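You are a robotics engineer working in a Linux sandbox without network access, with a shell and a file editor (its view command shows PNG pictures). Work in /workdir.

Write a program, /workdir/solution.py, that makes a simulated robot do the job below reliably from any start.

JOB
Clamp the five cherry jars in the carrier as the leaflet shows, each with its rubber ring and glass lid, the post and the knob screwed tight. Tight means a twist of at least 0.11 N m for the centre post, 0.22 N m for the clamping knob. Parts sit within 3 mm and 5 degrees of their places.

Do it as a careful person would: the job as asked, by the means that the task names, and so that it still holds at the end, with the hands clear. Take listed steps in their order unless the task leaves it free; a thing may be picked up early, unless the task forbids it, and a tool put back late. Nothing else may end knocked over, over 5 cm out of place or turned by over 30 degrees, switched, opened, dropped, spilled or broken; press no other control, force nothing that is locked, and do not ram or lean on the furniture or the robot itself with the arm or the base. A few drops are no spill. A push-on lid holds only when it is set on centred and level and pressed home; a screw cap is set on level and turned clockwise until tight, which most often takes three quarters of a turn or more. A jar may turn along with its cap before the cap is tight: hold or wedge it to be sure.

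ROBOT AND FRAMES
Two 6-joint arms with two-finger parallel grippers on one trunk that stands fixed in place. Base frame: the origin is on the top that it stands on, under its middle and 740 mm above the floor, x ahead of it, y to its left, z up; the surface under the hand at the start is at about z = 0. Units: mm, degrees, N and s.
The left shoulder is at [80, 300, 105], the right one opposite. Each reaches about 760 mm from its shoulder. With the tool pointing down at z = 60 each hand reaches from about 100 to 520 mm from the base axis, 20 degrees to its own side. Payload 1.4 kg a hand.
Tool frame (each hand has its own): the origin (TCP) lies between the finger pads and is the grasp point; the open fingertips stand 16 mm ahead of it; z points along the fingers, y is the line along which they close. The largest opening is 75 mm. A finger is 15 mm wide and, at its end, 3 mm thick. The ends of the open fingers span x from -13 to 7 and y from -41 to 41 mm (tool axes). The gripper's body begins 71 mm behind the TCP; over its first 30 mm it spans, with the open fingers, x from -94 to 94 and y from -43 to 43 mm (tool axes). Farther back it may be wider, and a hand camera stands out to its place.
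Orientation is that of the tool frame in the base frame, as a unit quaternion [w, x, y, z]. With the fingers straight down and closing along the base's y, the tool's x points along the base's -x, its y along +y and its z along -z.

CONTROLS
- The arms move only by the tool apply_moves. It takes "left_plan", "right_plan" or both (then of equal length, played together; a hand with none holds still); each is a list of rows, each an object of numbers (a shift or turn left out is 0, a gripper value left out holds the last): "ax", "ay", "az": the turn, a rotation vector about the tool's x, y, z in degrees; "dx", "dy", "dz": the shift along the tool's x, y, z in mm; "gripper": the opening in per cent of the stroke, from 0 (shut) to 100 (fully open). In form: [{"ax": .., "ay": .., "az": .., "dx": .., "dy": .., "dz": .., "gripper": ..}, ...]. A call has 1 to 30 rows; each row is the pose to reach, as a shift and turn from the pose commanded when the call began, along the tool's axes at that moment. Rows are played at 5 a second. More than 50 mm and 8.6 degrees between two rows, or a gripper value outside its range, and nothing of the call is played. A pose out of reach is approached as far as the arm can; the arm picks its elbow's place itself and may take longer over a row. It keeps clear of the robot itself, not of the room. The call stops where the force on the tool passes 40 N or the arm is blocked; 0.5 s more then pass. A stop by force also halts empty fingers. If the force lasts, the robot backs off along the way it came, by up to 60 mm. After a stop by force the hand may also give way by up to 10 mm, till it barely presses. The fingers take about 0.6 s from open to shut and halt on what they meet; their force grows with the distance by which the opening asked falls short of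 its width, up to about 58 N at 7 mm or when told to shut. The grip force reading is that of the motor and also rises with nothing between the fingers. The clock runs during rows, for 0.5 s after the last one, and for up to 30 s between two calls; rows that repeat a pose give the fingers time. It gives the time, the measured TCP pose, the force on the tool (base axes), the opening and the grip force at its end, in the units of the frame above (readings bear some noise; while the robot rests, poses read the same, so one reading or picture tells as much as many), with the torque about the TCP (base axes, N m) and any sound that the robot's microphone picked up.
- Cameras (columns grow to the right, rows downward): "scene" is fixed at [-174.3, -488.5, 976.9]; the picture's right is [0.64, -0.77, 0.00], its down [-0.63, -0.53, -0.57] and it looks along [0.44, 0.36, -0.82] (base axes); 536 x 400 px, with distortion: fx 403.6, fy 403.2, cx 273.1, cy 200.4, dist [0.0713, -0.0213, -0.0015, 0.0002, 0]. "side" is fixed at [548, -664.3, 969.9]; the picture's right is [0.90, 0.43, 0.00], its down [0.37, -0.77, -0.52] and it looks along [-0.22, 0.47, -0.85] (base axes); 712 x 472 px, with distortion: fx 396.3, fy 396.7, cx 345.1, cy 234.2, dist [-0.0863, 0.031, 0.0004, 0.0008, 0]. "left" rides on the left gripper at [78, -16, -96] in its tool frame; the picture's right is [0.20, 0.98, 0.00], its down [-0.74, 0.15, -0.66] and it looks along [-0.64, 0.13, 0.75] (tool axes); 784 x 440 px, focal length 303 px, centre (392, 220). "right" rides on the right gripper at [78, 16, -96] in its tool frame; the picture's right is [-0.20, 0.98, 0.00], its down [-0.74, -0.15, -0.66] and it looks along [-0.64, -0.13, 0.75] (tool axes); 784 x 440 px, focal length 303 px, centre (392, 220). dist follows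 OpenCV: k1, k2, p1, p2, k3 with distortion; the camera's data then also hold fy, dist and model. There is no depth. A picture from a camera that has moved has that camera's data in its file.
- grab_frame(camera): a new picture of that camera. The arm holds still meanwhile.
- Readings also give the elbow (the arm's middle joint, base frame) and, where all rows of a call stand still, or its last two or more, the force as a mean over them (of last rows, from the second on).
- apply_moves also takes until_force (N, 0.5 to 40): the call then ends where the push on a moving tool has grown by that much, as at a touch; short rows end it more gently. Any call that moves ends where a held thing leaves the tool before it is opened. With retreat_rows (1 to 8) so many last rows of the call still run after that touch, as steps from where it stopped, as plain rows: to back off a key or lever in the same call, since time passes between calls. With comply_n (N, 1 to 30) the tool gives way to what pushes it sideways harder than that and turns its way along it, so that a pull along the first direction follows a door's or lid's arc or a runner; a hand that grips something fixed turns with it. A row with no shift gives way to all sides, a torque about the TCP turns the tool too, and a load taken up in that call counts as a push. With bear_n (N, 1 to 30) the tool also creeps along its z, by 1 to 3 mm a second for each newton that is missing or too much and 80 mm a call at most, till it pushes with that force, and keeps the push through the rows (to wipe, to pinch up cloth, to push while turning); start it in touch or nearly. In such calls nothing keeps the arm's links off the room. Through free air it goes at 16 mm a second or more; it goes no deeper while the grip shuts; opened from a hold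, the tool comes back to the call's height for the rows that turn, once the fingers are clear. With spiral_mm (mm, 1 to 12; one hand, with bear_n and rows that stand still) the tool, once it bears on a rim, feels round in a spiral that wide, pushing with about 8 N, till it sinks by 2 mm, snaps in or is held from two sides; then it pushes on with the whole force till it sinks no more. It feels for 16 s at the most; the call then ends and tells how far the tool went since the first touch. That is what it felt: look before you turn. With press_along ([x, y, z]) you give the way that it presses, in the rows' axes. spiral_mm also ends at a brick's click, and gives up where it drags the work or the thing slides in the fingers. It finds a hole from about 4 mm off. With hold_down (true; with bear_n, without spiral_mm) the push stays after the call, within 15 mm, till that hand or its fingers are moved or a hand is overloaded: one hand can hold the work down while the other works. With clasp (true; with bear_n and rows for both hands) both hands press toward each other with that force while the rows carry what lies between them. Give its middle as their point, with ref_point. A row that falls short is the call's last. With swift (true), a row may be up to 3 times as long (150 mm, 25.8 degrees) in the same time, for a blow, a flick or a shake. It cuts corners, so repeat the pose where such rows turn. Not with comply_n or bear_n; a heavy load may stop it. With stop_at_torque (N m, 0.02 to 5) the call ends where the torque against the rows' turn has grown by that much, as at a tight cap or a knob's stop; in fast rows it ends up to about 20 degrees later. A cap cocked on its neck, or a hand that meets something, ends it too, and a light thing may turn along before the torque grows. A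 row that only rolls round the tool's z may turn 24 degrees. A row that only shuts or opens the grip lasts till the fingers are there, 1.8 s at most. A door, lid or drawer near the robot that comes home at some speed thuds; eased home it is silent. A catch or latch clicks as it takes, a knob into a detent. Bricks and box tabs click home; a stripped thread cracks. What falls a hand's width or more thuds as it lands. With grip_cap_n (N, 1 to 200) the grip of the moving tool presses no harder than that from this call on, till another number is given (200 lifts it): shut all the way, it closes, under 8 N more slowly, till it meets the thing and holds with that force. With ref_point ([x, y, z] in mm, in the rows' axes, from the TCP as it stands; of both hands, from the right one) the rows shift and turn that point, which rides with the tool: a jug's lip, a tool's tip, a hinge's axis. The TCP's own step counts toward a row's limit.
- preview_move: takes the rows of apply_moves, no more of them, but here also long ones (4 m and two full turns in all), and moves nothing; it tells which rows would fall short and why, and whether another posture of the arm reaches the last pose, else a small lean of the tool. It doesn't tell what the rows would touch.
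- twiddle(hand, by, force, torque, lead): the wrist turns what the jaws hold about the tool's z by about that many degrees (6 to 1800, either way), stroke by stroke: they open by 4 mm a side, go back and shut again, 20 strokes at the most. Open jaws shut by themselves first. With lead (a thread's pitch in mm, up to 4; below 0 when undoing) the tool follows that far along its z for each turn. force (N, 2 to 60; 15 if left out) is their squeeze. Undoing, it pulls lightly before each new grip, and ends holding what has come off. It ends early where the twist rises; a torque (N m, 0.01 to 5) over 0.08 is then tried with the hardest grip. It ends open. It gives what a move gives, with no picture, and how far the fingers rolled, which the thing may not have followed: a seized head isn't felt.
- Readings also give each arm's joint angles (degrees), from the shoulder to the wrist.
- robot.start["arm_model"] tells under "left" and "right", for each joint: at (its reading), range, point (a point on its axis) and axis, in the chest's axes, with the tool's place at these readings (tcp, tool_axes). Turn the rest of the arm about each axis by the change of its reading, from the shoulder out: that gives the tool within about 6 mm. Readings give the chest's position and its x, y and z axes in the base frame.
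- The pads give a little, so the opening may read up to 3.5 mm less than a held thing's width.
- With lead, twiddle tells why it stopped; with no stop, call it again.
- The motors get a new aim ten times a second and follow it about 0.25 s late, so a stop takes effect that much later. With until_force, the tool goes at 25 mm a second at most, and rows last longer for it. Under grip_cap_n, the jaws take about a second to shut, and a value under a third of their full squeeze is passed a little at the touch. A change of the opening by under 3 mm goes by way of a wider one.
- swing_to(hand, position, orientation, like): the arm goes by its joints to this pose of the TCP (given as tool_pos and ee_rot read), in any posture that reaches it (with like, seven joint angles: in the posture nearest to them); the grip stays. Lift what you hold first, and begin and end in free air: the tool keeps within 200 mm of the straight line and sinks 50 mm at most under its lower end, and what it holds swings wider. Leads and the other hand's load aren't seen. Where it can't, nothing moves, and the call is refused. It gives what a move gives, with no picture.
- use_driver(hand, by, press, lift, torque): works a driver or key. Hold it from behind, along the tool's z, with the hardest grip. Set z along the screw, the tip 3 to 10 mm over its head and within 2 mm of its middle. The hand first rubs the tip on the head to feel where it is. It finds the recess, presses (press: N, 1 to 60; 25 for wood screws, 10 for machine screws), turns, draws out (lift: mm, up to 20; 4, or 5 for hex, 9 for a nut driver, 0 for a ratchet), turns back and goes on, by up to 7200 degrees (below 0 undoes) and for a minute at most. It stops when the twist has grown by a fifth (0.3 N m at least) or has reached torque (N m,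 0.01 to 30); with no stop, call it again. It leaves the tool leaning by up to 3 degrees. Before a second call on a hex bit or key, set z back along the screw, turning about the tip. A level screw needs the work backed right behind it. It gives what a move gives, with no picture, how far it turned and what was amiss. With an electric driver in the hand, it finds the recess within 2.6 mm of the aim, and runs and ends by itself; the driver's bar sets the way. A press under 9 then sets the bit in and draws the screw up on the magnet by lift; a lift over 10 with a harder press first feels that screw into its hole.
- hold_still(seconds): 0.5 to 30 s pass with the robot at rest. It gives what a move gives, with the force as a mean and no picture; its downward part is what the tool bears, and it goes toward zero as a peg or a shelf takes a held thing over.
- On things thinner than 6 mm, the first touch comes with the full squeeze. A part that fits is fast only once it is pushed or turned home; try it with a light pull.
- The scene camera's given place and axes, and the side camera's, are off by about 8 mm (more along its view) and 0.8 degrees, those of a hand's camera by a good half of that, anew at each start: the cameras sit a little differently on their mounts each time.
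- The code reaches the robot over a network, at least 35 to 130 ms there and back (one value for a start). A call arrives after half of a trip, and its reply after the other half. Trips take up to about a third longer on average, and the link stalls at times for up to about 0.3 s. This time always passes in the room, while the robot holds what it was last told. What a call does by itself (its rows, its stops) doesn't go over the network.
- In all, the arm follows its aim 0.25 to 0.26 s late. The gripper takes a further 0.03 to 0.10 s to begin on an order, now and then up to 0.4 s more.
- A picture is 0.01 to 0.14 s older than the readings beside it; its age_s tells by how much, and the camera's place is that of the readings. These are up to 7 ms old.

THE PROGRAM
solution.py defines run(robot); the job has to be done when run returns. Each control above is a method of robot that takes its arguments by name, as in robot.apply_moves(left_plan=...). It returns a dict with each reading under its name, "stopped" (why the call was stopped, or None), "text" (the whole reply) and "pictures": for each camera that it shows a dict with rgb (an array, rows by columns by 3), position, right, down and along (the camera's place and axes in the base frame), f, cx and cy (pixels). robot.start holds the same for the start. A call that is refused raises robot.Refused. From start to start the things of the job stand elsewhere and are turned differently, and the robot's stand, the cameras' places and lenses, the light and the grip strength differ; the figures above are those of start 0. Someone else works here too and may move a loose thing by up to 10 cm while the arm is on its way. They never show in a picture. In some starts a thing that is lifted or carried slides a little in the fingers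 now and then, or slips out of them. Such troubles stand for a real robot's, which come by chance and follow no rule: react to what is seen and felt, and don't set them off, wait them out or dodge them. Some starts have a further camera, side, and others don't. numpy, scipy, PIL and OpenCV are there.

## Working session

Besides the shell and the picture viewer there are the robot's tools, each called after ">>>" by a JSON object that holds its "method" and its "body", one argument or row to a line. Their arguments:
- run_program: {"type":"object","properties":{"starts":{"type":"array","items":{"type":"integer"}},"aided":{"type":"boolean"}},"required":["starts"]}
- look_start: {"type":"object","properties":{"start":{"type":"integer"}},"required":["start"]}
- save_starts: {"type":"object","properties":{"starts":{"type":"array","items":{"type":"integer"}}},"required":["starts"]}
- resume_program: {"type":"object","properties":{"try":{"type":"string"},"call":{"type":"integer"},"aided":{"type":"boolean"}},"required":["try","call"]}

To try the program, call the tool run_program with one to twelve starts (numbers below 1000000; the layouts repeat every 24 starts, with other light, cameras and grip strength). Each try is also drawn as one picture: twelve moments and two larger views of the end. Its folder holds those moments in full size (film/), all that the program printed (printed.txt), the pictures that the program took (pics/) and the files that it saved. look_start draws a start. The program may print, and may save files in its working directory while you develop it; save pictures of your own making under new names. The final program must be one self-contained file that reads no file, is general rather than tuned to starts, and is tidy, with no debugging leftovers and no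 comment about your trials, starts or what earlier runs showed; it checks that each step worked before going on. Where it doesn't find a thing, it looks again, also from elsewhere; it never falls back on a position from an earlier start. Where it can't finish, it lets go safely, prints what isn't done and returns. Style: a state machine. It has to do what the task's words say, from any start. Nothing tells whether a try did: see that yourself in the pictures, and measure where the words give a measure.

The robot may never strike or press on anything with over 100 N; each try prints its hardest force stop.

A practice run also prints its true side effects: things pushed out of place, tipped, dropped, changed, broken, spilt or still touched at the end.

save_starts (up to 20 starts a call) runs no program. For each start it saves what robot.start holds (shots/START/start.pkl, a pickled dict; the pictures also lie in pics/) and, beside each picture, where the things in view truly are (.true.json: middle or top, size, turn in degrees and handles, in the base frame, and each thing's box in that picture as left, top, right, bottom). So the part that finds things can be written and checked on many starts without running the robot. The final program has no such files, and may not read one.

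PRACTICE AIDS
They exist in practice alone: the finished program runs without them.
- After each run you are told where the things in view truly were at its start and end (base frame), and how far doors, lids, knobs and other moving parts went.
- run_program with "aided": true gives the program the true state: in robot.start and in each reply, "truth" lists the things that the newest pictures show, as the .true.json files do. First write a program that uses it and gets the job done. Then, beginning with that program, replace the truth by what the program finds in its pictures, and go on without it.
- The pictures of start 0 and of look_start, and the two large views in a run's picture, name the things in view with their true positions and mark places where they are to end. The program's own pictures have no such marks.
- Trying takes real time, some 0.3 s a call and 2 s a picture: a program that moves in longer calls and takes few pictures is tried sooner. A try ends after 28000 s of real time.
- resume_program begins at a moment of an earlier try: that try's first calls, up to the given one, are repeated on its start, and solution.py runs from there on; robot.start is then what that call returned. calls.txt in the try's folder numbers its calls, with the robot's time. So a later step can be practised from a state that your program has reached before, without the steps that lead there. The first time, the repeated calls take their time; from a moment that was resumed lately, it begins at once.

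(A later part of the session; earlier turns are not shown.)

>>> {"method": "run_program", "body": {
  "starts": [73,74,75,76,78,79,80,81,82,85,87,88],
  "aided": true
}}

```text
start 73: the program ran to its end; ended at 1791 s after 924 calls; force stops 0; side effects: none; picture: runs/026_start73/film.png
truly, at the start (base frame, mm): jar carrier middle [242.0, 159.0, 11.0], turned -173.0 degrees; cherry jar middle [434.0, 137.0, 38.0], turned -24.0 degrees; rubber ring middle [441.0, 554.0, 18.0], turned -178.0 degrees; glass lid middle [185.0, -259.0, 7.0], turned -24.0 degrees; cherry jar middle [238.0, 385.0, 38.0], turned -111.0 degrees; rubber ring middle [443.0, 474.0, 18.0], turned -178.0 degrees; glass lid middle [292.0, -133.0, 7.0], turned -115.0 degrees; cherry jar middle [481.0, 652.0, 38.0], turned -170.0 degrees; rubber ring middle [446.0, 394.0, 18.0], turned -178.0 degrees; glass lid middle [294.0, -243.0, 7.0], turned 37.0 degrees; cherry jar middle [326.0, 568.0, 38.0], turned 26.0 degrees; rubber ring middle [448.0, 314.0, 18.0], turned -178.0 degrees; glass lid middle [293.0, -32.0, 7.0], turned -5.0 degrees; cherry jar middle [131.0, 442.0, 38.0], turned -169.0 degrees; rubber ring middle [450.0, 234.0, 18.0], turned -178.0 degrees; glass lid middle [194.0, -111.0, 7.0], turned 76.0 degrees
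truly, at the end (base frame, mm): jar carrier middle [242.0, 159.0, 11.0], turned -173.0 degrees; cherry jar middle [184.0, 131.0, 46.0], turned -99.0 degrees; rubber ring middle [312.0, 145.0, 75.0], turned -11.0 degrees; glass lid middle [273.0, 218.0, 83.0], turned 95.0 degrees; cherry jar middle [197.0, 207.0, 46.0], turned -14.0 degrees; rubber ring middle [252.0, 89.0, 75.0], turned -82.0 degrees; glass lid middle [250.0, 93.0, 83.0], turned -125.0 degrees; cherry jar middle [251.0, 94.0, 46.0], turned 136.0 degrees; rubber ring middle [276.0, 221.0, 75.0], turned 61.0 degrees; glass lid middle [306.0, 146.0, 83.0], turned 142.0 degrees; cherry jar middle [274.0, 217.0, 46.0], turned 152.0 degrees; rubber ring middle [179.0, 128.0, 75.0], turned -155.0 degrees; glass lid middle [184.0, 130.0, 83.0], turned -44.0 degrees; cherry jar middle [306.0, 147.0, 46.0], turned -136.0 degrees; rubber ring middle [194.0, 210.0, 75.0], turned 133.0 degrees; glass lid middle [197.0, 208.0, 83.0], turned 17.0 degrees
Trouble in the step 'carry': dropped
Trouble in the step 'carry': dropped
Trouble in the step 'carry': dropped
Trouble in the step 'approach': the arm falls short of a pose
Trouble in the step 'grasp': the washer is not where it was
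Trouble in the step 'grasp': the washer is not where it was
Trouble in the step 'grasp': the fingers missed the washer
Not done: washer
Not done: knob

start 74: the program ran to its end; ended at 1618 s after 796 calls; force stops 1, the hardest at 46 N; side effects: none; picture: runs/026_start74/film.png
truly, at the start (base frame, mm): jar carrier middle [255.0, -142.0, 11.0], turned 4.0 degrees; cherry jar middle [241.0, 24.0, 38.0], turned 158.0 degrees; rubber ring middle [515.0, 271.0, 18.0], turned 178.0 degrees; glass lid middle [270.0, -543.0, 7.0], turned -158.0 degrees; cherry jar middle [126.0, 104.0, 38.0], turned -123.0 degrees; rubber ring middle [512.0, 191.0, 18.0], turned 178.0 degrees; glass lid middle [585.0, -582.0, 7.0], turned 32.0 degrees; cherry jar middle [218.0, 310.0, 38.0], turned 74.0 degrees; rubber ring middle [509.0, 112.0, 18.0], turned 178.0 degrees; glass lid middle [125.0, -463.0, 7.0], turned -110.0 degrees; cherry jar middle [369.0, 30.0, 38.0], turned 166.0 degrees; rubber ring middle [506.0, 32.0, 18.0], turned 178.0 degrees; glass lid middle [428.0, -159.0, 7.0], turned 75.0 degrees; cherry jar middle [254.0, 167.0, 38.0], turned 67.0 degrees; rubber ring middle [503.0, -48.0, 18.0], turned 178.0 degrees; glass lid middle [262.0, -347.0, 7.0], turned 91.0 degrees
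truly, at the end (base frame, mm): jar carrier middle [255.0, -142.0, 11.0], turned 4.0 degrees; cherry jar middle [316.0, -117.0, 46.0], turned 114.0 degrees; rubber ring middle [188.0, -124.0, 75.0], turned 166.0 degrees; glass lid middle [193.0, -124.0, 83.0], turned -129.0 degrees; cherry jar middle [219.0, -197.0, 46.0], turned -166.0 degrees; rubber ring middle [301.0, -195.0, 75.0], turned -50.0 degrees; glass lid middle [297.0, -192.0, 83.0], turned -79.0 degrees; cherry jar middle [193.0, -125.0, 46.0], turned -42.0 degrees; glass lid middle [316.0, -117.0, 83.0], turned -74.0 degrees; cherry jar middle [298.0, -192.0, 46.0], turned 73.0 degrees; rubber ring middle [250.0, -73.0, 75.0], turned 94.0 degrees; glass lid middle [220.0, -196.0, 83.0], turned -156.0 degrees; cherry jar middle [251.0, -77.0, 46.0], turned 10.0 degrees; rubber ring middle [217.0, -201.0, 75.0], turned -122.0 degrees; glass lid middle [252.0, -77.0, 83.0], turned 170.0 degrees; clamping star middle [260.0, -139.0, 102.0], turned -68.0 degrees
Trouble in the step 'carry': dropped
Trouble in the step 'carry': dropped
Trouble in the step 'grasp': the washer is not where it was
Trouble in the step 'approach': there is no clear way
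Trouble in the step 'grasp': the washer is not where it was
Trouble in the step 'approach': there is no clear way
Trouble in the step 'approach': there is no clear way
Not done: washer
Not done: knob

start 75: the program ran to its end; ended at 2059 s after 1037 calls; force stops 0; side effects: none; picture: runs/026_start75/film.png
truly, at the start (base frame, mm): jar carrier middle [200.0, -98.0, 11.0], turned 96.0 degrees; cherry jar middle [182.0, 85.0, 38.0], turned 93.0 degrees; rubber ring middle [423.0, 326.0, 18.0], turned 176.0 degrees; glass lid middle [317.0, -538.0, 7.0], turned -46.0 degrees; cherry jar middle [284.0, 166.0, 38.0], turned 177.0 degrees; rubber ring middle [418.0, 246.0, 18.0], turned 176.0 degrees; glass lid middle [572.0, -601.0, 7.0], turned -96.0 degrees; cherry jar middle [283.0, 79.0, 38.0], turned -80.0 degrees; rubber ring middle [413.0, 166.0, 18.0], turned 176.0 degrees; glass lid middle [286.0, -433.0, 7.0], turned -105.0 degrees; cherry jar middle [83.0, 135.0, 38.0], turned 37.0 degrees; rubber ring middle [407.0, 86.0, 18.0], turned 176.0 degrees; glass lid middle [329.0, -295.0, 7.0], turned -54.0 degrees; cherry jar middle [282.0, 353.0, 38.0], turned -113.0 degrees; glass lid middle [371.0, -163.0, 7.0], turned -109.0 degrees; clamping star middle [470.0, -371.0, 12.0], turned -97.0 degrees
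truly, at the end (base frame, mm): jar carrier middle [200.0, -99.0, 11.0], turned 96.0 degrees; cherry jar middle [186.0, -163.0, 46.0], turned -5.0 degrees; rubber ring middle [260.0, -134.0, 75.0], turned -34.0 degrees; glass lid middle [186.0, -163.0, 83.0], turned 153.0 degrees; cherry jar middle [134.0, -106.0, 45.0], turned -78.0 degrees; rubber ring middle [173.0, -36.0, 75.0], turned 113.0 degrees; glass lid middle [174.0, -39.0, 83.0], turned 46.0 degrees; cherry jar middle [256.0, -131.0, 46.0], turned 57.0 degrees; rubber ring middle [253.0, -53.0, 75.0], turned 42.0 degrees; glass lid middle [257.0, -130.0, 83.0], turned 159.0 degrees; cherry jar middle [174.0, -39.0, 45.0], turned 27.0 degrees; rubber ring middle [130.0, -106.0, 75.0], turned -174.0 degrees; glass lid middle [250.0, -56.0, 83.0], turned 6.0 degrees; cherry jar middle [248.0, -56.0, 46.0], turned -130.0 degrees; rubber ring middle [186.0, -168.0, 75.0], turned -101.0 degrees; glass lid middle [135.0, -106.0, 83.0], turned 134.0 degrees
Trouble in the step 'carry': dropped
Trouble in the step 'carry': dropped
Trouble in the step 'grasp': the jar is not where it was
Trouble in the step 'carry': dropped
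Trouble in the step 'carry': dropped
Trouble in the step 'carry': dropped
Trouble in the step 'carry': dropped

start 76: the program ran to its end; ended at 1700 s after 833 calls; force stops 2, the hardest at 43 N; side effects: none; picture: runs/026_start76/film.png
truly, at the start (base frame, mm): jar carrier middle [325.0, 0.0, 11.0], turned -90.0 degrees; cherry jar middle [263.0, 218.0, 38.0], turned -119.0 degrees; rubber ring middle [475.0, 405.0, 18.0], turned -180.0 degrees; glass lid middle [117.0, 29.0, 7.0], turned 58.0 degrees; cherry jar middle [185.0, 449.0, 38.0], turned -11.0 degrees; rubber ring middle [475.0, 325.0, 18.0], turned -180.0 degrees; glass lid middle [219.0, -182.0, 7.0], turned -136.0 degrees; cherry jar middle [302.0, 527.0, 38.0], turned -165.0 degrees; rubber ring middle [475.0, 245.0, 18.0], turned -180.0 degrees; glass lid middle [323.0, -362.0, 7.0], turned 61.0 degrees; cherry jar middle [154.0, -62.0, 38.0], turned 79.0 degrees; rubber ring middle [475.0, 165.0, 18.0], turned -180.0 degrees; glass lid middle [216.0, -471.0, 7.0], turned 70.0 degrees; cherry jar middle [365.0, 231.0, 38.0], turned 7.0 degrees; rubber ring middle [475.0, 85.0, 18.0], turned -180.0 degrees; glass lid middle [367.0, -243.0, 7.0], turned -35.0 degrees
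truly, at the end (base frame, mm): jar carrier middle [333.0, 19.0, 11.0], turned -93.0 degrees; cherry jar middle [282.0, 60.0, 46.0], turned 87.0 degrees; rubber ring middle [404.0, 13.0, 75.0], turned -4.0 degrees; glass lid middle [282.0, 60.0, 83.0], turned -55.0 degrees; cherry jar middle [277.0, -17.0, 46.0], turned 147.0 degrees; rubber ring middle [358.0, 84.0, 75.0], turned 71.0 degrees; glass lid middle [399.0, 14.0, 83.0], turned -68.0 degrees; cherry jar middle [399.0, 14.0, 46.0], turned 98.0 degrees; rubber ring middle [353.0, -50.0, 75.0], turned -76.0 degrees; glass lid middle [352.0, -45.0, 83.0], turned 93.0 degrees; cherry jar middle [351.0, -45.0, 46.0], turned 42.0 degrees; rubber ring middle [279.0, 62.0, 75.0], turned 141.0 degrees; glass lid middle [277.0, -17.0, 83.0], turned 160.0 degrees; cherry jar middle [356.0, 80.0, 46.0], turned 41.0 degrees; rubber ring middle [274.0, -20.0, 75.0], turned -148.0 degrees; glass lid middle [357.0, 80.0, 83.0], turned -18.0 degrees
Trouble in the step 'approach': stopped in row 13 (left hand): the force on the tool passed its limit at 43 N (the readings are from after the stop); the commanded pose is now the measured one
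Trouble in the step 'carry': dropped
Trouble in the step 'carry': dropped
Trouble in the step 'carry': dropped
Trouble in the step 'carry': dropped
Trouble in the step 'carry': dropped
Trouble in the step 'grasp': the washer is not where it was
Not done: washer
Not done: knob

start 78: the program ran to its end; ended at 2269 s after 1215 calls; force stops 1, the hardest at 49 N; side effects: none; picture: runs/026_start78/film.png
truly, at the start (base frame, mm): jar carrier middle [256.0, 272.0, 11.0], turned 2.0 degrees; cherry jar middle [107.0, 650.0, 38.0], turned -138.0 degrees; rubber ring middle [475.0, 655.0, 18.0], turned -180.0 degrees; glass lid middle [120.0, -76.0, 7.0], turned -31.0 degrees; cherry jar middle [154.0, 433.0, 38.0], turned -113.0 degrees; rubber ring middle [475.0, 575.0, 18.0], turned -180.0 degrees; glass lid middle [330.0, -124.0, 7.0], turned -175.0 degrees; cherry jar middle [308.0, 442.0, 38.0], turned -53.0 degrees; rubber ring middle [475.0, 495.0, 18.0], turned -180.0 degrees; glass lid middle [191.0, -189.0, 7.0], turned 44.0 degrees; cherry jar middle [570.0, 583.0, 38.0], turned -117.0 degrees; rubber ring middle [475.0, 415.0, 18.0], turned -180.0 degrees; glass lid middle [158.0, 96.0, 7.0], turned 134.0 degrees; cherry jar middle [397.0, 565.0, 38.0], turned 85.0 degrees; rubber ring middle [475.0, 335.0, 18.0], turned -180.0 degrees; glass lid middle [332.0, -35.0, 7.0], turned -74.0 degrees
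truly, at the end (base frame, mm): jar carrier middle [256.0, 272.0, 11.0], turned 2.0 degrees; cherry jar middle [192.0, 290.0, 46.0], turned -123.0 degrees; rubber ring middle [322.0, 297.0, 75.0], turned 22.0 degrees; glass lid middle [219.0, 217.0, 83.0], turned -170.0 degrees; cherry jar middle [296.0, 220.0, 46.0], turned -158.0 degrees; rubber ring middle [299.0, 215.0, 75.0], turned -54.0 degrees; glass lid middle [318.0, 295.0, 83.0], turned -105.0 degrees; cherry jar middle [218.0, 216.0, 46.0], turned -48.0 degrees; rubber ring middle [252.0, 343.0, 75.0], turned 93.0 degrees; glass lid middle [296.0, 220.0, 83.0], turned 75.0 degrees; cherry jar middle [318.0, 295.0, 46.0], turned 83.0 degrees; rubber ring middle [216.0, 213.0, 75.0], turned -124.0 degrees; glass lid middle [192.0, 290.0, 83.0], turned -149.0 degrees; cherry jar middle [253.0, 337.0, 46.0], turned 17.0 degrees; rubber ring middle [188.0, 292.0, 75.0], turned 164.0 degrees; glass lid middle [253.0, 337.0, 83.0], turned -32.0 degrees
Trouble in the step 'carry': dropped
Trouble in the step 'carry': dropped
Trouble in the step 'carry': the arm falls short of a pose
Trouble in the step 'seat': the jar does not go on
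Trouble in the step 'seat': the jar does not go on
Trouble in the step 'seat': the jar does not go on
Trouble in the step 'carry': dropped
Not done: knob

start 79: the program ran to its end; ended at 1875 s after 863 calls; force stops 0; side effects: none; picture: runs/026_start79/film.png
truly, at the start (base frame, mm): jar carrier middle [306.0, 21.0, 11.0], turned -85.0 degrees; cherry jar middle [169.0, 213.0, 38.0], turned 100.0 degrees; rubber ring middle [475.0, 405.0, 18.0], turned -180.0 degrees; glass lid middle [125.0, -37.0, 7.0], turned -52.0 degrees; cherry jar middle [676.0, 318.0, 38.0], turned -21.0 degrees; rubber ring middle [475.0, 325.0, 18.0], turned -180.0 degrees; glass lid middle [319.0, -443.0, 7.0], turned 160.0 degrees; cherry jar middle [277.0, 510.0, 38.0], turned -162.0 degrees; rubber ring middle [475.0, 245.0, 18.0], turned -180.0 degrees; glass lid middle [247.0, -277.0, 7.0], turned 15.0 degrees; cherry jar middle [587.0, 359.0, 38.0], turned 179.0 degrees; rubber ring middle [475.0, 165.0, 18.0], turned -180.0 degrees; glass lid middle [474.0, -131.0, 7.0], turned 108.0 degrees; cherry jar middle [288.0, 327.0, 38.0], turned -34.0 degrees; rubber ring middle [475.0, 85.0, 18.0], turned -180.0 degrees; glass lid middle [394.0, -334.0, 7.0], turned -83.0 degrees
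truly, at the end (base frame, mm): jar carrier middle [306.0, 21.0, 11.0], turned -85.0 degrees; cherry jar middle [333.0, -40.0, 46.0], turned 18.0 degrees; rubber ring middle [322.0, 88.0, 75.0], turned 77.0 degrees; glass lid middle [373.0, 27.0, 83.0], turned 19.0 degrees; cherry jar middle [258.0, -23.0, 46.0], turned 35.0 degrees; rubber ring middle [334.0, -45.0, 75.0], turned -69.0 degrees; glass lid middle [320.0, 84.0, 83.0], turned -87.0 degrees; cherry jar middle [321.0, 85.0, 46.0], turned -20.0 degrees; rubber ring middle [255.0, -27.0, 75.0], turned -138.0 degrees; glass lid middle [250.0, 53.0, 83.0], turned 114.0 degrees; cherry jar middle [249.0, 53.0, 46.0], turned 170.0 degrees; rubber ring middle [246.0, 57.0, 75.0], turned 150.0 degrees; glass lid middle [334.0, -40.0, 83.0], turned 127.0 degrees; cherry jar middle [373.0, 26.0, 46.0], turned -85.0 degrees; rubber ring middle [377.0, 27.0, 75.0], turned 7.0 degrees; glass lid middle [258.0, -22.0, 83.0], turned 9.0 degrees
Trouble in the step 'carry': dropped
Trouble in the step 'carry': dropped
Trouble in the step 'carry': dropped
Trouble in the step 'carry': dropped
Trouble in the step 'carry': dropped
Not done: knob

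start 80: the program ran to its end; ended at 1864 s after 917 calls; force stops 0; side effects: none; picture: runs/026_start80/film.png
truly, at the start (base frame, mm): jar carrier middle [325.0, 150.0, 11.0], turned -90.0 degrees; cherry jar middle [218.0, 325.0, 38.0], turned 9.0 degrees; rubber ring middle [502.0, 555.0, 18.0], turned 176.0 degrees; glass lid middle [333.0, -41.0, 7.0], turned 14.0 degrees; cherry jar middle [362.0, 688.0, 38.0], turned -85.0 degrees; rubber ring middle [496.0, 475.0, 18.0], turned 176.0 degrees; glass lid middle [117.0, -128.0, 7.0], turned -131.0 degrees; cherry jar middle [289.0, 476.0, 38.0], turned 15.0 degrees; rubber ring middle [490.0, 395.0, 18.0], turned 176.0 degrees; glass lid middle [170.0, -254.0, 7.0], turned 100.0 degrees; cherry jar middle [316.0, 369.0, 38.0], turned 154.0 degrees; rubber ring middle [484.0, 315.0, 18.0], turned 176.0 degrees; glass lid middle [149.0, 30.0, 7.0], turned 161.0 degrees; cherry jar middle [616.0, 467.0, 38.0], turned -72.0 degrees; rubber ring middle [478.0, 236.0, 18.0], turned 176.0 degrees; glass lid middle [350.0, -240.0, 7.0], turned 48.0 degrees
truly, at the end (base frame, mm): jar carrier middle [325.0, 150.0, 11.0], turned -90.0 degrees; cherry jar middle [346.0, 212.0, 46.0], turned 38.0 degrees; rubber ring middle [347.0, 82.0, 75.0], turned -71.0 degrees; glass lid middle [345.0, 88.0, 83.0], turned -8.0 degrees; cherry jar middle [346.0, 87.0, 46.0], turned -152.0 degrees; rubber ring middle [397.0, 150.0, 75.0], turned -1.0 degrees; glass lid middle [273.0, 113.0, 83.0], turned 89.0 degrees; cherry jar middle [270.0, 189.0, 46.0], turned -35.0 degrees; rubber ring middle [348.0, 216.0, 75.0], turned 72.0 degrees; glass lid middle [345.0, 212.0, 83.0], turned -130.0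 degrees; cherry jar middle [391.0, 150.0, 46.0], turned 147.0 degrees; rubber ring middle [268.0, 108.0, 75.0], turned -145.0 degrees; glass lid middle [392.0, 150.0, 83.0], turned -141.0 degrees; cherry jar middle [272.0, 112.0, 46.0], turned 100.0 degrees; rubber ring middle [267.0, 192.0, 75.0], turned 144.0 degrees; glass lid middle [271.0, 189.0, 83.0], turned 125.0 degrees
Trouble in the step 'carry': dropped
Trouble in the step 'carry': dropped
Trouble in the step 'carry': dropped
Trouble in the step 'carry': dropped
Trouble in the step 'carry': dropped
Trouble in the step 'carry': dropped
Trouble in the step 'grasp': the washer is not where it was
Not done: washer
Not done: knob

start 81: the program ran to its end; ended at 699 s after 320 calls; force stops 1, the hardest at 45 N; side effects: none; picture: runs/026_start81/film.png
truly, at the start (base frame, mm): jar carrier middle [325.0, 50.0, 11.0], turned -90.0 degrees; cherry jar middle [126.0, 168.0, 38.0], turned -33.0 degrees; rubber ring middle [467.0, 485.0, 18.0], turned -175.0 degrees; glass lid middle [288.0, -297.0, 7.0], turned 110.0 degrees; cherry jar middle [145.0, 6.0, 38.0], turned -73.0 degrees; rubber ring middle [474.0, 406.0, 18.0], turned -175.0 degrees; glass lid middle [240.0, -129.0, 7.0], turned -31.0 degrees; cherry jar middle [299.0, 470.0, 38.0], turned 126.0 degrees; rubber ring middle [480.0, 326.0, 18.0], turned -175.0 degrees; glass lid middle [255.0, -416.0, 7.0], turned -123.0 degrees; cherry jar middle [239.0, 221.0, 38.0], turned 130.0 degrees; rubber ring middle [487.0, 246.0, 18.0], turned -175.0 degrees; glass lid middle [363.0, -190.0, 7.0], turned -112.0 degrees; cherry jar middle [385.0, 255.0, 38.0], turned -19.0 degrees; rubber ring middle [493.0, 166.0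, 18.0], turned -175.0 degrees; glass lid middle [530.0, -406.0, 7.0], turned 82.0 degrees
truly, at the end (base frame, mm): jar carrier middle [324.0, 50.0, 11.0], turned -90.0 degrees; cherry jar middle [126.0, 168.0, 38.0], turned -33.0 degrees; rubber ring middle [467.0, 485.0, 18.0], turned -175.0 degrees; glass lid middle [288.0, -297.0, 7.0], turned 110.0 degrees; cherry jar middle [145.0, 6.0, 38.0], turned -73.0 degrees; rubber ring middle [474.0, 406.0, 18.0], turned -175.0 degrees; glass lid middle [240.0, -129.0, 7.0], turned -31.0 degrees; cherry jar middle [299.0, 470.0, 38.0], turned 126.0 degrees; rubber ring middle [480.0, 326.0, 18.0], turned -175.0 degrees; glass lid middle [255.0, -416.0, 7.0], turned -123.0 degrees; cherry jar middle [239.0, 221.0, 38.0], turned 130.0 degrees; rubber ring middle [487.0, 246.0, 18.0], turned -175.0 degrees; glass lid middle [363.0, -190.0, 7.0], turned -112.0 degrees; cherry jar middle [385.0, 255.0, 38.0], turned -19.0 degrees; rubber ring middle [493.0, 166.0, 18.0], turned -175.0 degrees; glass lid middle [530.0, -406.0, 7.0], turned 82.0 degrees
Trouble in the step 'carry': dropped
Trouble in the step 'grasp': stopped in row 5 (left hand): the force on the tool passed its limit at 45 N (the readings are from after the stop); the commanded pose is now the measured one
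Not done: post
Not done: jar
Not done: ring
Not done: lid
Not done: star
Not done: washer
Not done: knob

start 82: the program ran to its end; ended at 1968 s after 832 calls; force stops 0; side effects: none; picture: runs/026_start82/film.png
truly, at the start (base frame, mm): jar carrier middle [325.0, -150.0, 11.0], turned -90.0 degrees; cherry jar middle [166.0, -85.0, 38.0], turned 92.0 degrees; rubber ring middle [520.0, 251.0, 18.0], turned 174.0 degrees; glass lid middle [153.0, -189.0, 7.0], turned 145.0 degrees; cherry jar middle [125.0, 167.0, 38.0], turned 42.0 degrees; rubber ring middle [511.0, 171.0, 18.0], turned 174.0 degrees; glass lid middle [149.0, -411.0, 7.0], turned -137.0 degrees; cherry jar middle [292.0, 347.0, 38.0], turned -152.0 degrees; rubber ring middle [503.0, 92.0, 18.0], turned 174.0 degrees; glass lid middle [363.0, -348.0, 7.0], turned 109.0 degrees; cherry jar middle [148.0, 15.0, 38.0], turned 169.0 degrees; rubber ring middle [494.0, 12.0, 18.0], turned 174.0 degrees; glass lid middle [262.0, -605.0, 7.0], turned 160.0 degrees; cherry jar middle [255.0, 206.0, 38.0], turned -61.0 degrees; rubber ring middle [486.0, -67.0, 18.0], turned 174.0 degrees; glass lid middle [348.0, -441.0, 7.0], turned -155.0 degrees
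truly, at the end (base frame, mm): jar carrier middle [325.0, -150.0, 11.0], turned -90.0 degrees; cherry jar middle [271.0, -190.0, 46.0], turned 54.0 degrees; rubber ring middle [396.0, -150.0, 76.0], turned 0.0 degrees; glass lid middle [347.0, -88.0, 84.0], turned 167.0 degrees; cherry jar middle [272.0, -111.0, 46.0], turned -95.0 degrees; rubber ring middle [348.0, -81.0, 76.0], turned 70.0 degrees; glass lid middle [332.0, -132.0, 37.0], turned -14.0 degrees; cherry jar middle [345.0, -213.0, 46.0], turned 85.0 degrees; rubber ring middle [269.0, -108.0, 76.0], turned 144.0 degrees; glass lid middle [272.0, -189.0, 84.0], turned -135.0 degrees; cherry jar middle [390.0, -150.0, 46.0], turned 141.0 degrees; rubber ring middle [347.0, -217.0, 76.0], turned -74.0 degrees; glass lid middle [390.0, -151.0, 84.0], turned -142.0 degrees; cherry jar middle [346.0, -87.0, 46.0], turned -91.0 degrees; rubber ring middle [268.0, -192.0, 76.0], turned -144.0 degrees; glass lid middle [346.0, -212.0, 84.0], turned -124.0 degrees
Trouble in the step 'carry': dropped
Trouble in the step 'carry': dropped
Trouble in the step 'carry': stopped in row 17 (left hand): the held thing left the tool; the commanded pose is now the measured one
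Trouble in the step 'carry': dropped
Trouble in the step 'carry': dropped
Trouble in the step 'carry': dropped
Trouble in the step 'carry': dropped
Not done: lid
Not done: star
Not done: washer
Not done: knob

start 85: the program ran to its end; ended at 1768 s after 955 calls; force stops 0; side effects: none; picture: runs/026_start85/film.png
truly, at the start (base frame, mm): jar carrier middle [258.0, -276.0, 11.0], turned -96.0 degrees; cherry jar middle [278.0, 11.0, 38.0], turned 148.0 degrees; rubber ring middle [413.0, 145.0, 18.0], turned -179.0 degrees; glass lid middle [194.0, -471.0, 7.0], turned -114.0 degrees; cherry jar middle [112.0, -102.0, 38.0], turned 98.0 degrees; rubber ring middle [415.0, 65.0, 18.0], turned -179.0 degrees; glass lid middle [304.0, -558.0, 7.0], turned -85.0 degrees; cherry jar middle [174.0, 12.0, 38.0], turned 105.0 degrees; rubber ring middle [417.0, -15.0, 18.0], turned -179.0 degrees; glass lid middle [142.0, -726.0, 7.0], turned 69.0 degrees; cherry jar middle [267.0, 191.0, 38.0], turned -89.0 degrees; rubber ring middle [419.0, -95.0, 18.0], turned -179.0 degrees; glass lid middle [2.0, -478.0, 7.0], turned 90.0 degrees; cherry jar middle [532.0, 13.0, 38.0], turned 141.0 degrees; rubber ring middle [421.0, -175.0, 18.0], turned -179.0 degrees; glass lid middle [244.0, -656.0, 7.0], turned 179.0 degrees
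truly, at the end (base frame, mm): jar carrier middle [258.0, -276.0, 11.0], turned -96.0 degrees; cherry jar middle [324.0, -283.0, 46.0], turned 143.0 degrees; rubber ring middle [328.0, -283.0, 75.0], turned -6.0 degrees; glass lid middle [201.0, -311.0, 83.0], turned -62.0 degrees; cherry jar middle [201.0, -311.0, 46.0], turned 63.0 degrees; rubber ring middle [287.0, -211.0, 75.0], turned 66.0 degrees; glass lid middle [208.0, -233.0, 83.0], turned 118.0 degrees; cherry jar middle [208.0, -232.0, 46.0], turned 20.0 degrees; rubber ring middle [273.0, -344.0, 75.0], turned -77.0 degrees; glass lid middle [285.0, -215.0, 83.0], turned 113.0 degrees; cherry jar middle [285.0, -215.0, 46.0], turned -37.0 degrees; rubber ring middle [197.0, -313.0, 75.0], turned -150.0 degrees; glass lid middle [273.0, -339.0, 83.0], turned 157.0 degrees; cherry jar middle [272.0, -340.0, 46.0], turned -130.0 degrees; rubber ring middle [205.0, -228.0, 75.0], turned 138.0 degrees; glass lid middle [324.0, -284.0, 83.0], turned -28.0 degrees
Trouble in the step 'seat': the post does not go on
Trouble in the step 'seat': the post does not go on
Trouble in the step 'carry': dropped
Trouble in the step 'carry': dropped
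Trouble in the step 'carry': dropped
Trouble in the step 'grasp': the fingers missed the washer
Trouble in the step 'grasp': the fingers missed the washer
Not done: washer
Not done: knob

start 87: the program ran to its end; ended at 1919 s after 1013 calls; force stops 0; side effects: none; picture: runs/026_start87/film.png
truly, at the start (base frame, mm): jar carrier middle [325.0, -50.0, 11.0], turned -90.0 degrees; cherry jar middle [114.0, 160.0, 38.0], turned 62.0 degrees; rubber ring middle [518.0, 287.0, 18.0], turned 177.0 degrees; glass lid middle [163.0, -258.0, 7.0], turned 86.0 degrees; cherry jar middle [242.0, 384.0, 38.0], turned -60.0 degrees; rubber ring middle [515.0, 207.0, 18.0], turned 177.0 degrees; glass lid middle [188.0, -374.0, 7.0], turned -83.0 degrees; cherry jar middle [289.0, 183.0, 38.0], turned -24.0 degrees; rubber ring middle [511.0, 127.0, 18.0], turned 177.0 degrees; glass lid middle [319.0, -387.0, 7.0], turned 14.0 degrees; cherry jar middle [361.0, 346.0, 38.0], turned -85.0 degrees; rubber ring middle [507.0, 48.0, 18.0], turned 177.0 degrees; glass lid middle [499.0, -173.0, 7.0], turned 160.0 degrees; cherry jar middle [151.0, -27.0, 38.0], turned -86.0 degrees; rubber ring middle [504.0, -32.0, 18.0], turned 177.0 degrees; glass lid middle [168.0, -117.0, 7.0], turned -90.0 degrees
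truly, at the end (base frame, mm): jar carrier middle [325.0, -50.0, 11.0], turned -90.0 degrees; cherry jar middle [346.0, -113.0, 46.0], turned 156.0 degrees; rubber ring middle [269.0, -8.0, 75.0], turned 143.0 degrees; glass lid middle [272.0, -11.0, 83.0], turned -115.0 degrees; cherry jar middle [392.0, -50.0, 46.0], turned -147.0 degrees; rubber ring middle [267.0, -92.0, 75.0], turned -143.0 degrees; glass lid middle [347.0, -112.0, 83.0], turned -83.0 degrees; cherry jar middle [346.0, 12.0, 46.0], turned -24.0 degrees; rubber ring middle [348.0, 17.0, 75.0], turned 72.0 degrees; glass lid middle [345.0, 12.0, 83.0], turned 100.0 degrees; cherry jar middle [273.0, -11.0, 46.0], turned -158.0 degrees; rubber ring middle [397.0, -50.0, 75.0], turned 0.0 degrees; glass lid middle [272.0, -88.0, 83.0], turned -171.0 degrees; cherry jar middle [271.0, -89.0, 46.0], turned 7.0 degrees; rubber ring middle [348.0, -117.0, 75.0], turned -72.0 degrees; glass lid middle [391.0, -51.0, 83.0], turned 111.0 degrees
Trouble in the step 'carry': dropped
Trouble in the step 'grasp': the fingers missed the ring
Trouble in the step 'carry': dropped
Trouble in the step 'carry': dropped
Trouble in the step 'carry': dropped
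Trouble in the step 'tighten': the fingers missed the knob
Trouble in the step 'tighten': the fingers missed the knob
Not done: knob

start 88: the program ran to its end; ended at 1326 s after 564 calls; force stops 0; side effects: none; picture: runs/026_start88/film.png
truly, at the start (base frame, mm): jar carrier middle [325.0, 50.0, 11.0], turned -90.0 degrees; cherry jar middle [295.0, 272.0, 38.0], turned 144.0 degrees; rubber ring middle [495.0, 407.0, 18.0], turned -180.0 degrees; glass lid middle [146.0, -86.0, 7.0], turned 108.0 degrees; cherry jar middle [364.0, 524.0, 38.0], turned -117.0 degrees; rubber ring middle [495.0, 327.0, 18.0], turned -180.0 degrees; glass lid middle [143.0, 94.0, 7.0], turned 68.0 degrees; cherry jar middle [354.0, 379.0, 38.0], turned -175.0 degrees; rubber ring middle [495.0, 247.0, 18.0], turned -180.0 degrees; glass lid middle [227.0, -307.0, 7.0], turned 16.0 degrees; cherry jar middle [261.0, 434.0, 38.0], turned -106.0 degrees; rubber ring middle [495.0, 167.0, 18.0], turned -180.0 degrees; glass lid middle [149.0, -195.0, 7.0], turned -26.0 degrees; cherry jar middle [178.0, 350.0, 38.0], turned 91.0 degrees; rubber ring middle [496.0, 87.0, 18.0], turned -180.0 degrees; glass lid middle [275.0, -408.0, 7.0], turned 5.0 degrees
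truly, at the end (base frame, mm): jar carrier middle [325.0, 50.0, 11.0], turned -90.0 degrees; cherry jar middle [271.0, 89.0, 46.0], turned 58.0 degrees; rubber ring middle [314.0, 23.0, 40.0], turned -48.0 degrees; glass lid middle [146.0, -86.0, 7.0], turned 108.0 degrees; cherry jar middle [390.0, 49.0, 46.0], turned 150.0 degrees; rubber ring middle [268.0, 91.0, 76.0], turned 144.0 degrees; glass lid middle [143.0, 94.0, 7.0], turned 68.0 degrees; cherry jar middle [345.0, -13.0, 46.0], turned 113.0 degrees; rubber ring middle [347.0, 116.0, 76.0], turned 72.0 degrees; glass lid middle [227.0, -307.0, 7.0], turned 16.0 degrees; cherry jar middle [273.0, 12.0, 46.0], turned 67.0 degrees; rubber ring middle [347.0, -17.0, 76.0], turned -72.0 degrees; glass lid middle [149.0, -195.0, 7.0], turned -26.0 degrees; cherry jar middle [345.0, 111.0, 46.0], turned 99.0 degrees; rubber ring middle [269.0, 9.0, 76.0], turned -147.0 degrees; glass lid middle [275.0, -408.0, 7.0], turned 5.0 degrees
Trouble in the step 'carry': dropped
Trouble in the step 'grasp': the ring is not where it was
Trouble in the step 'grasp': the fingers missed the ring
Trouble in the step 'grasp': the fingers missed the ring
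Trouble in the step 'grasp': the ring is not where it was
Trouble in the step 'grasp': the ring is not where it was
Not done: ring
Not done: lid
Not done: star
Not done: washer
Not done: knob
```

```bash
cd /workdir && ls runs | tail -15 && wc -l src/*.py && for s in 73 74 75 76 78 79 80 81 82 85 87 88; do echo "== $s"; tail -n 12 runs/026_start$s/printed.txt; done
```

```text
025_start68
025_start69
025_start70
026_start73
026_start74
026_start75
026_start76
026_start78
026_start79
026_start80
026_start81
026_start82
026_start85
026_start87
026_start88
   168 src/a_kin.py
    94 src/b_solids.py
    42 src/c_parts.py
   294 src/d_picture.py
   174 src/e_belief.py
   315 src/f_scene.py
   144 src/f_tfallen.py
   209 src/g_room.py
   120 src/h_body.py
   308 src/i_grasp.py
   475 src/j_job.py
  2343 total
== 73
Trouble in the step 'carry': dropped
Trouble in the step 'carry': dropped
Trouble in the step 'carry': dropped
Trouble in the step 'approach': the arm falls short of a pose
Trouble in the step 'grasp': the washer is not where it was
Trouble in the step 'grasp': the washer is not where it was
Trouble in the step 'grasp': the fingers missed the washer
Not done: washer
Not done: knob
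== 74
Trouble in the step 'carry': dropped
Trouble in the step 'carry': dropped
Trouble in the step 'grasp': the washer is not where it was
Trouble in the step 'approach': there is no clear way
Trouble in the step 'grasp': the washer is not where it was
Trouble in the step 'approach': there is no clear way
Trouble in the step 'approach': there is no clear way
Not done: washer
Not done: knob
== 75
Trouble in the step 'carry': dropped
Trouble in the step 'carry': dropped
Trouble in the step 'grasp': the jar is not where it was
Trouble in the step 'carry': dropped
Trouble in the step 'carry': dropped
Trouble in the step 'carry': dropped
Trouble in the step 'carry': dropped
== 76
Trouble in the step 'approach': stopped in row 13 (left hand): the force on the tool passed its limit at 43 N (the readings are from after the stop); the commanded pose is now the measured one
Trouble in the step 'carry': dropped
Trouble in the step 'carry': dropped
Trouble in the step 'carry': dropped
Trouble in the step 'carry': dropped
Trouble in the step 'carry': dropped
Trouble in the step 'grasp': the washer is not where it was
Not done: washer
Not done: knob
== 78
Trouble in the step 'carry': dropped
Trouble in the step 'carry': dropped
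Trouble in the step 'carry': the arm falls short of a pose
Trouble in the step 'seat': the jar does not go on
Trouble in the step 'seat': the jar does not go on
Trouble in the step 'seat': the jar does not go on
Trouble in the step 'carry': dropped
Not done: knob
== 79
Trouble in the step 'carry': dropped
Trouble in the step 'carry': dropped
Trouble in the step 'carry': dropped
Trouble in the step 'carry': dropped
Trouble in the step 'carry': dropped
Not done: knob
== 80
Trouble in the step 'carry': dropped
Trouble in the step 'carry': dropped
Trouble in the step 'carry': dropped
Trouble in the step 'carry': dropped
Trouble in the step 'carry': dropped
Trouble in the step 'carry': dropped
Trouble in the step 'grasp': the washer is not where it was
Not done: washer
Not done: knob
== 81
Trouble in the step 'carry': dropped
Trouble in the step 'grasp': stopped in row 5 (left hand): the force on the tool passed its limit at 45 N (the readings are from after the stop); the commanded pose is now the measured one
Not done: post
Not done: jar
Not done: ring
Not done: lid
Not done: star
Not done: washer
Not done: knob
== 82
Trouble in the step 'carry': dropped
Trouble in the step 'carry': dropped
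Trouble in the step 'carry': stopped in row 17 (left hand): the held thing left the tool; the commanded pose is now the measured one
Trouble in the step 'carry': dropped
Trouble in the step 'carry': dropped
Trouble in the step 'carry': dropped
Trouble in the step 'carry': dropped
Not done: lid
Not done: star
Not done: washer
Not done: knob
== 85
Trouble in the step 'seat': the post does not go on
Trouble in the step 'seat': the post does not go on
Trouble in the step 'carry': dropped
Trouble in the step 'carry': dropped
Trouble in the step 'carry': dropped
Trouble in the step 'grasp': the fingers missed the washer
Trouble in the step 'grasp': the fingers missed the washer
Not done: washer
Not done: knob
== 87
Trouble in the step 'carry': dropped
Trouble in the step 'grasp': the fingers missed the ring
Trouble in the step 'carry': dropped
Trouble in the step 'carry': dropped
Trouble in the step 'carry': dropped
Trouble in the step 'tighten': the fingers missed the knob
Trouble in the step 'tighten': the fingers missed the knob
Not done: knob
== 88
Trouble in the step 'carry': dropped
Trouble in the step 'grasp': the ring is not where it was
Trouble in the step 'grasp': the fingers missed the ring
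Trouble in the step 'grasp': the fingers missed the ring
Trouble in the step 'grasp': the ring is not where it was
Trouble in the step 'grasp': the ring is not where it was
Not done: ring
Not done: lid
Not done: star
Not done: washer
Not done: knob
```

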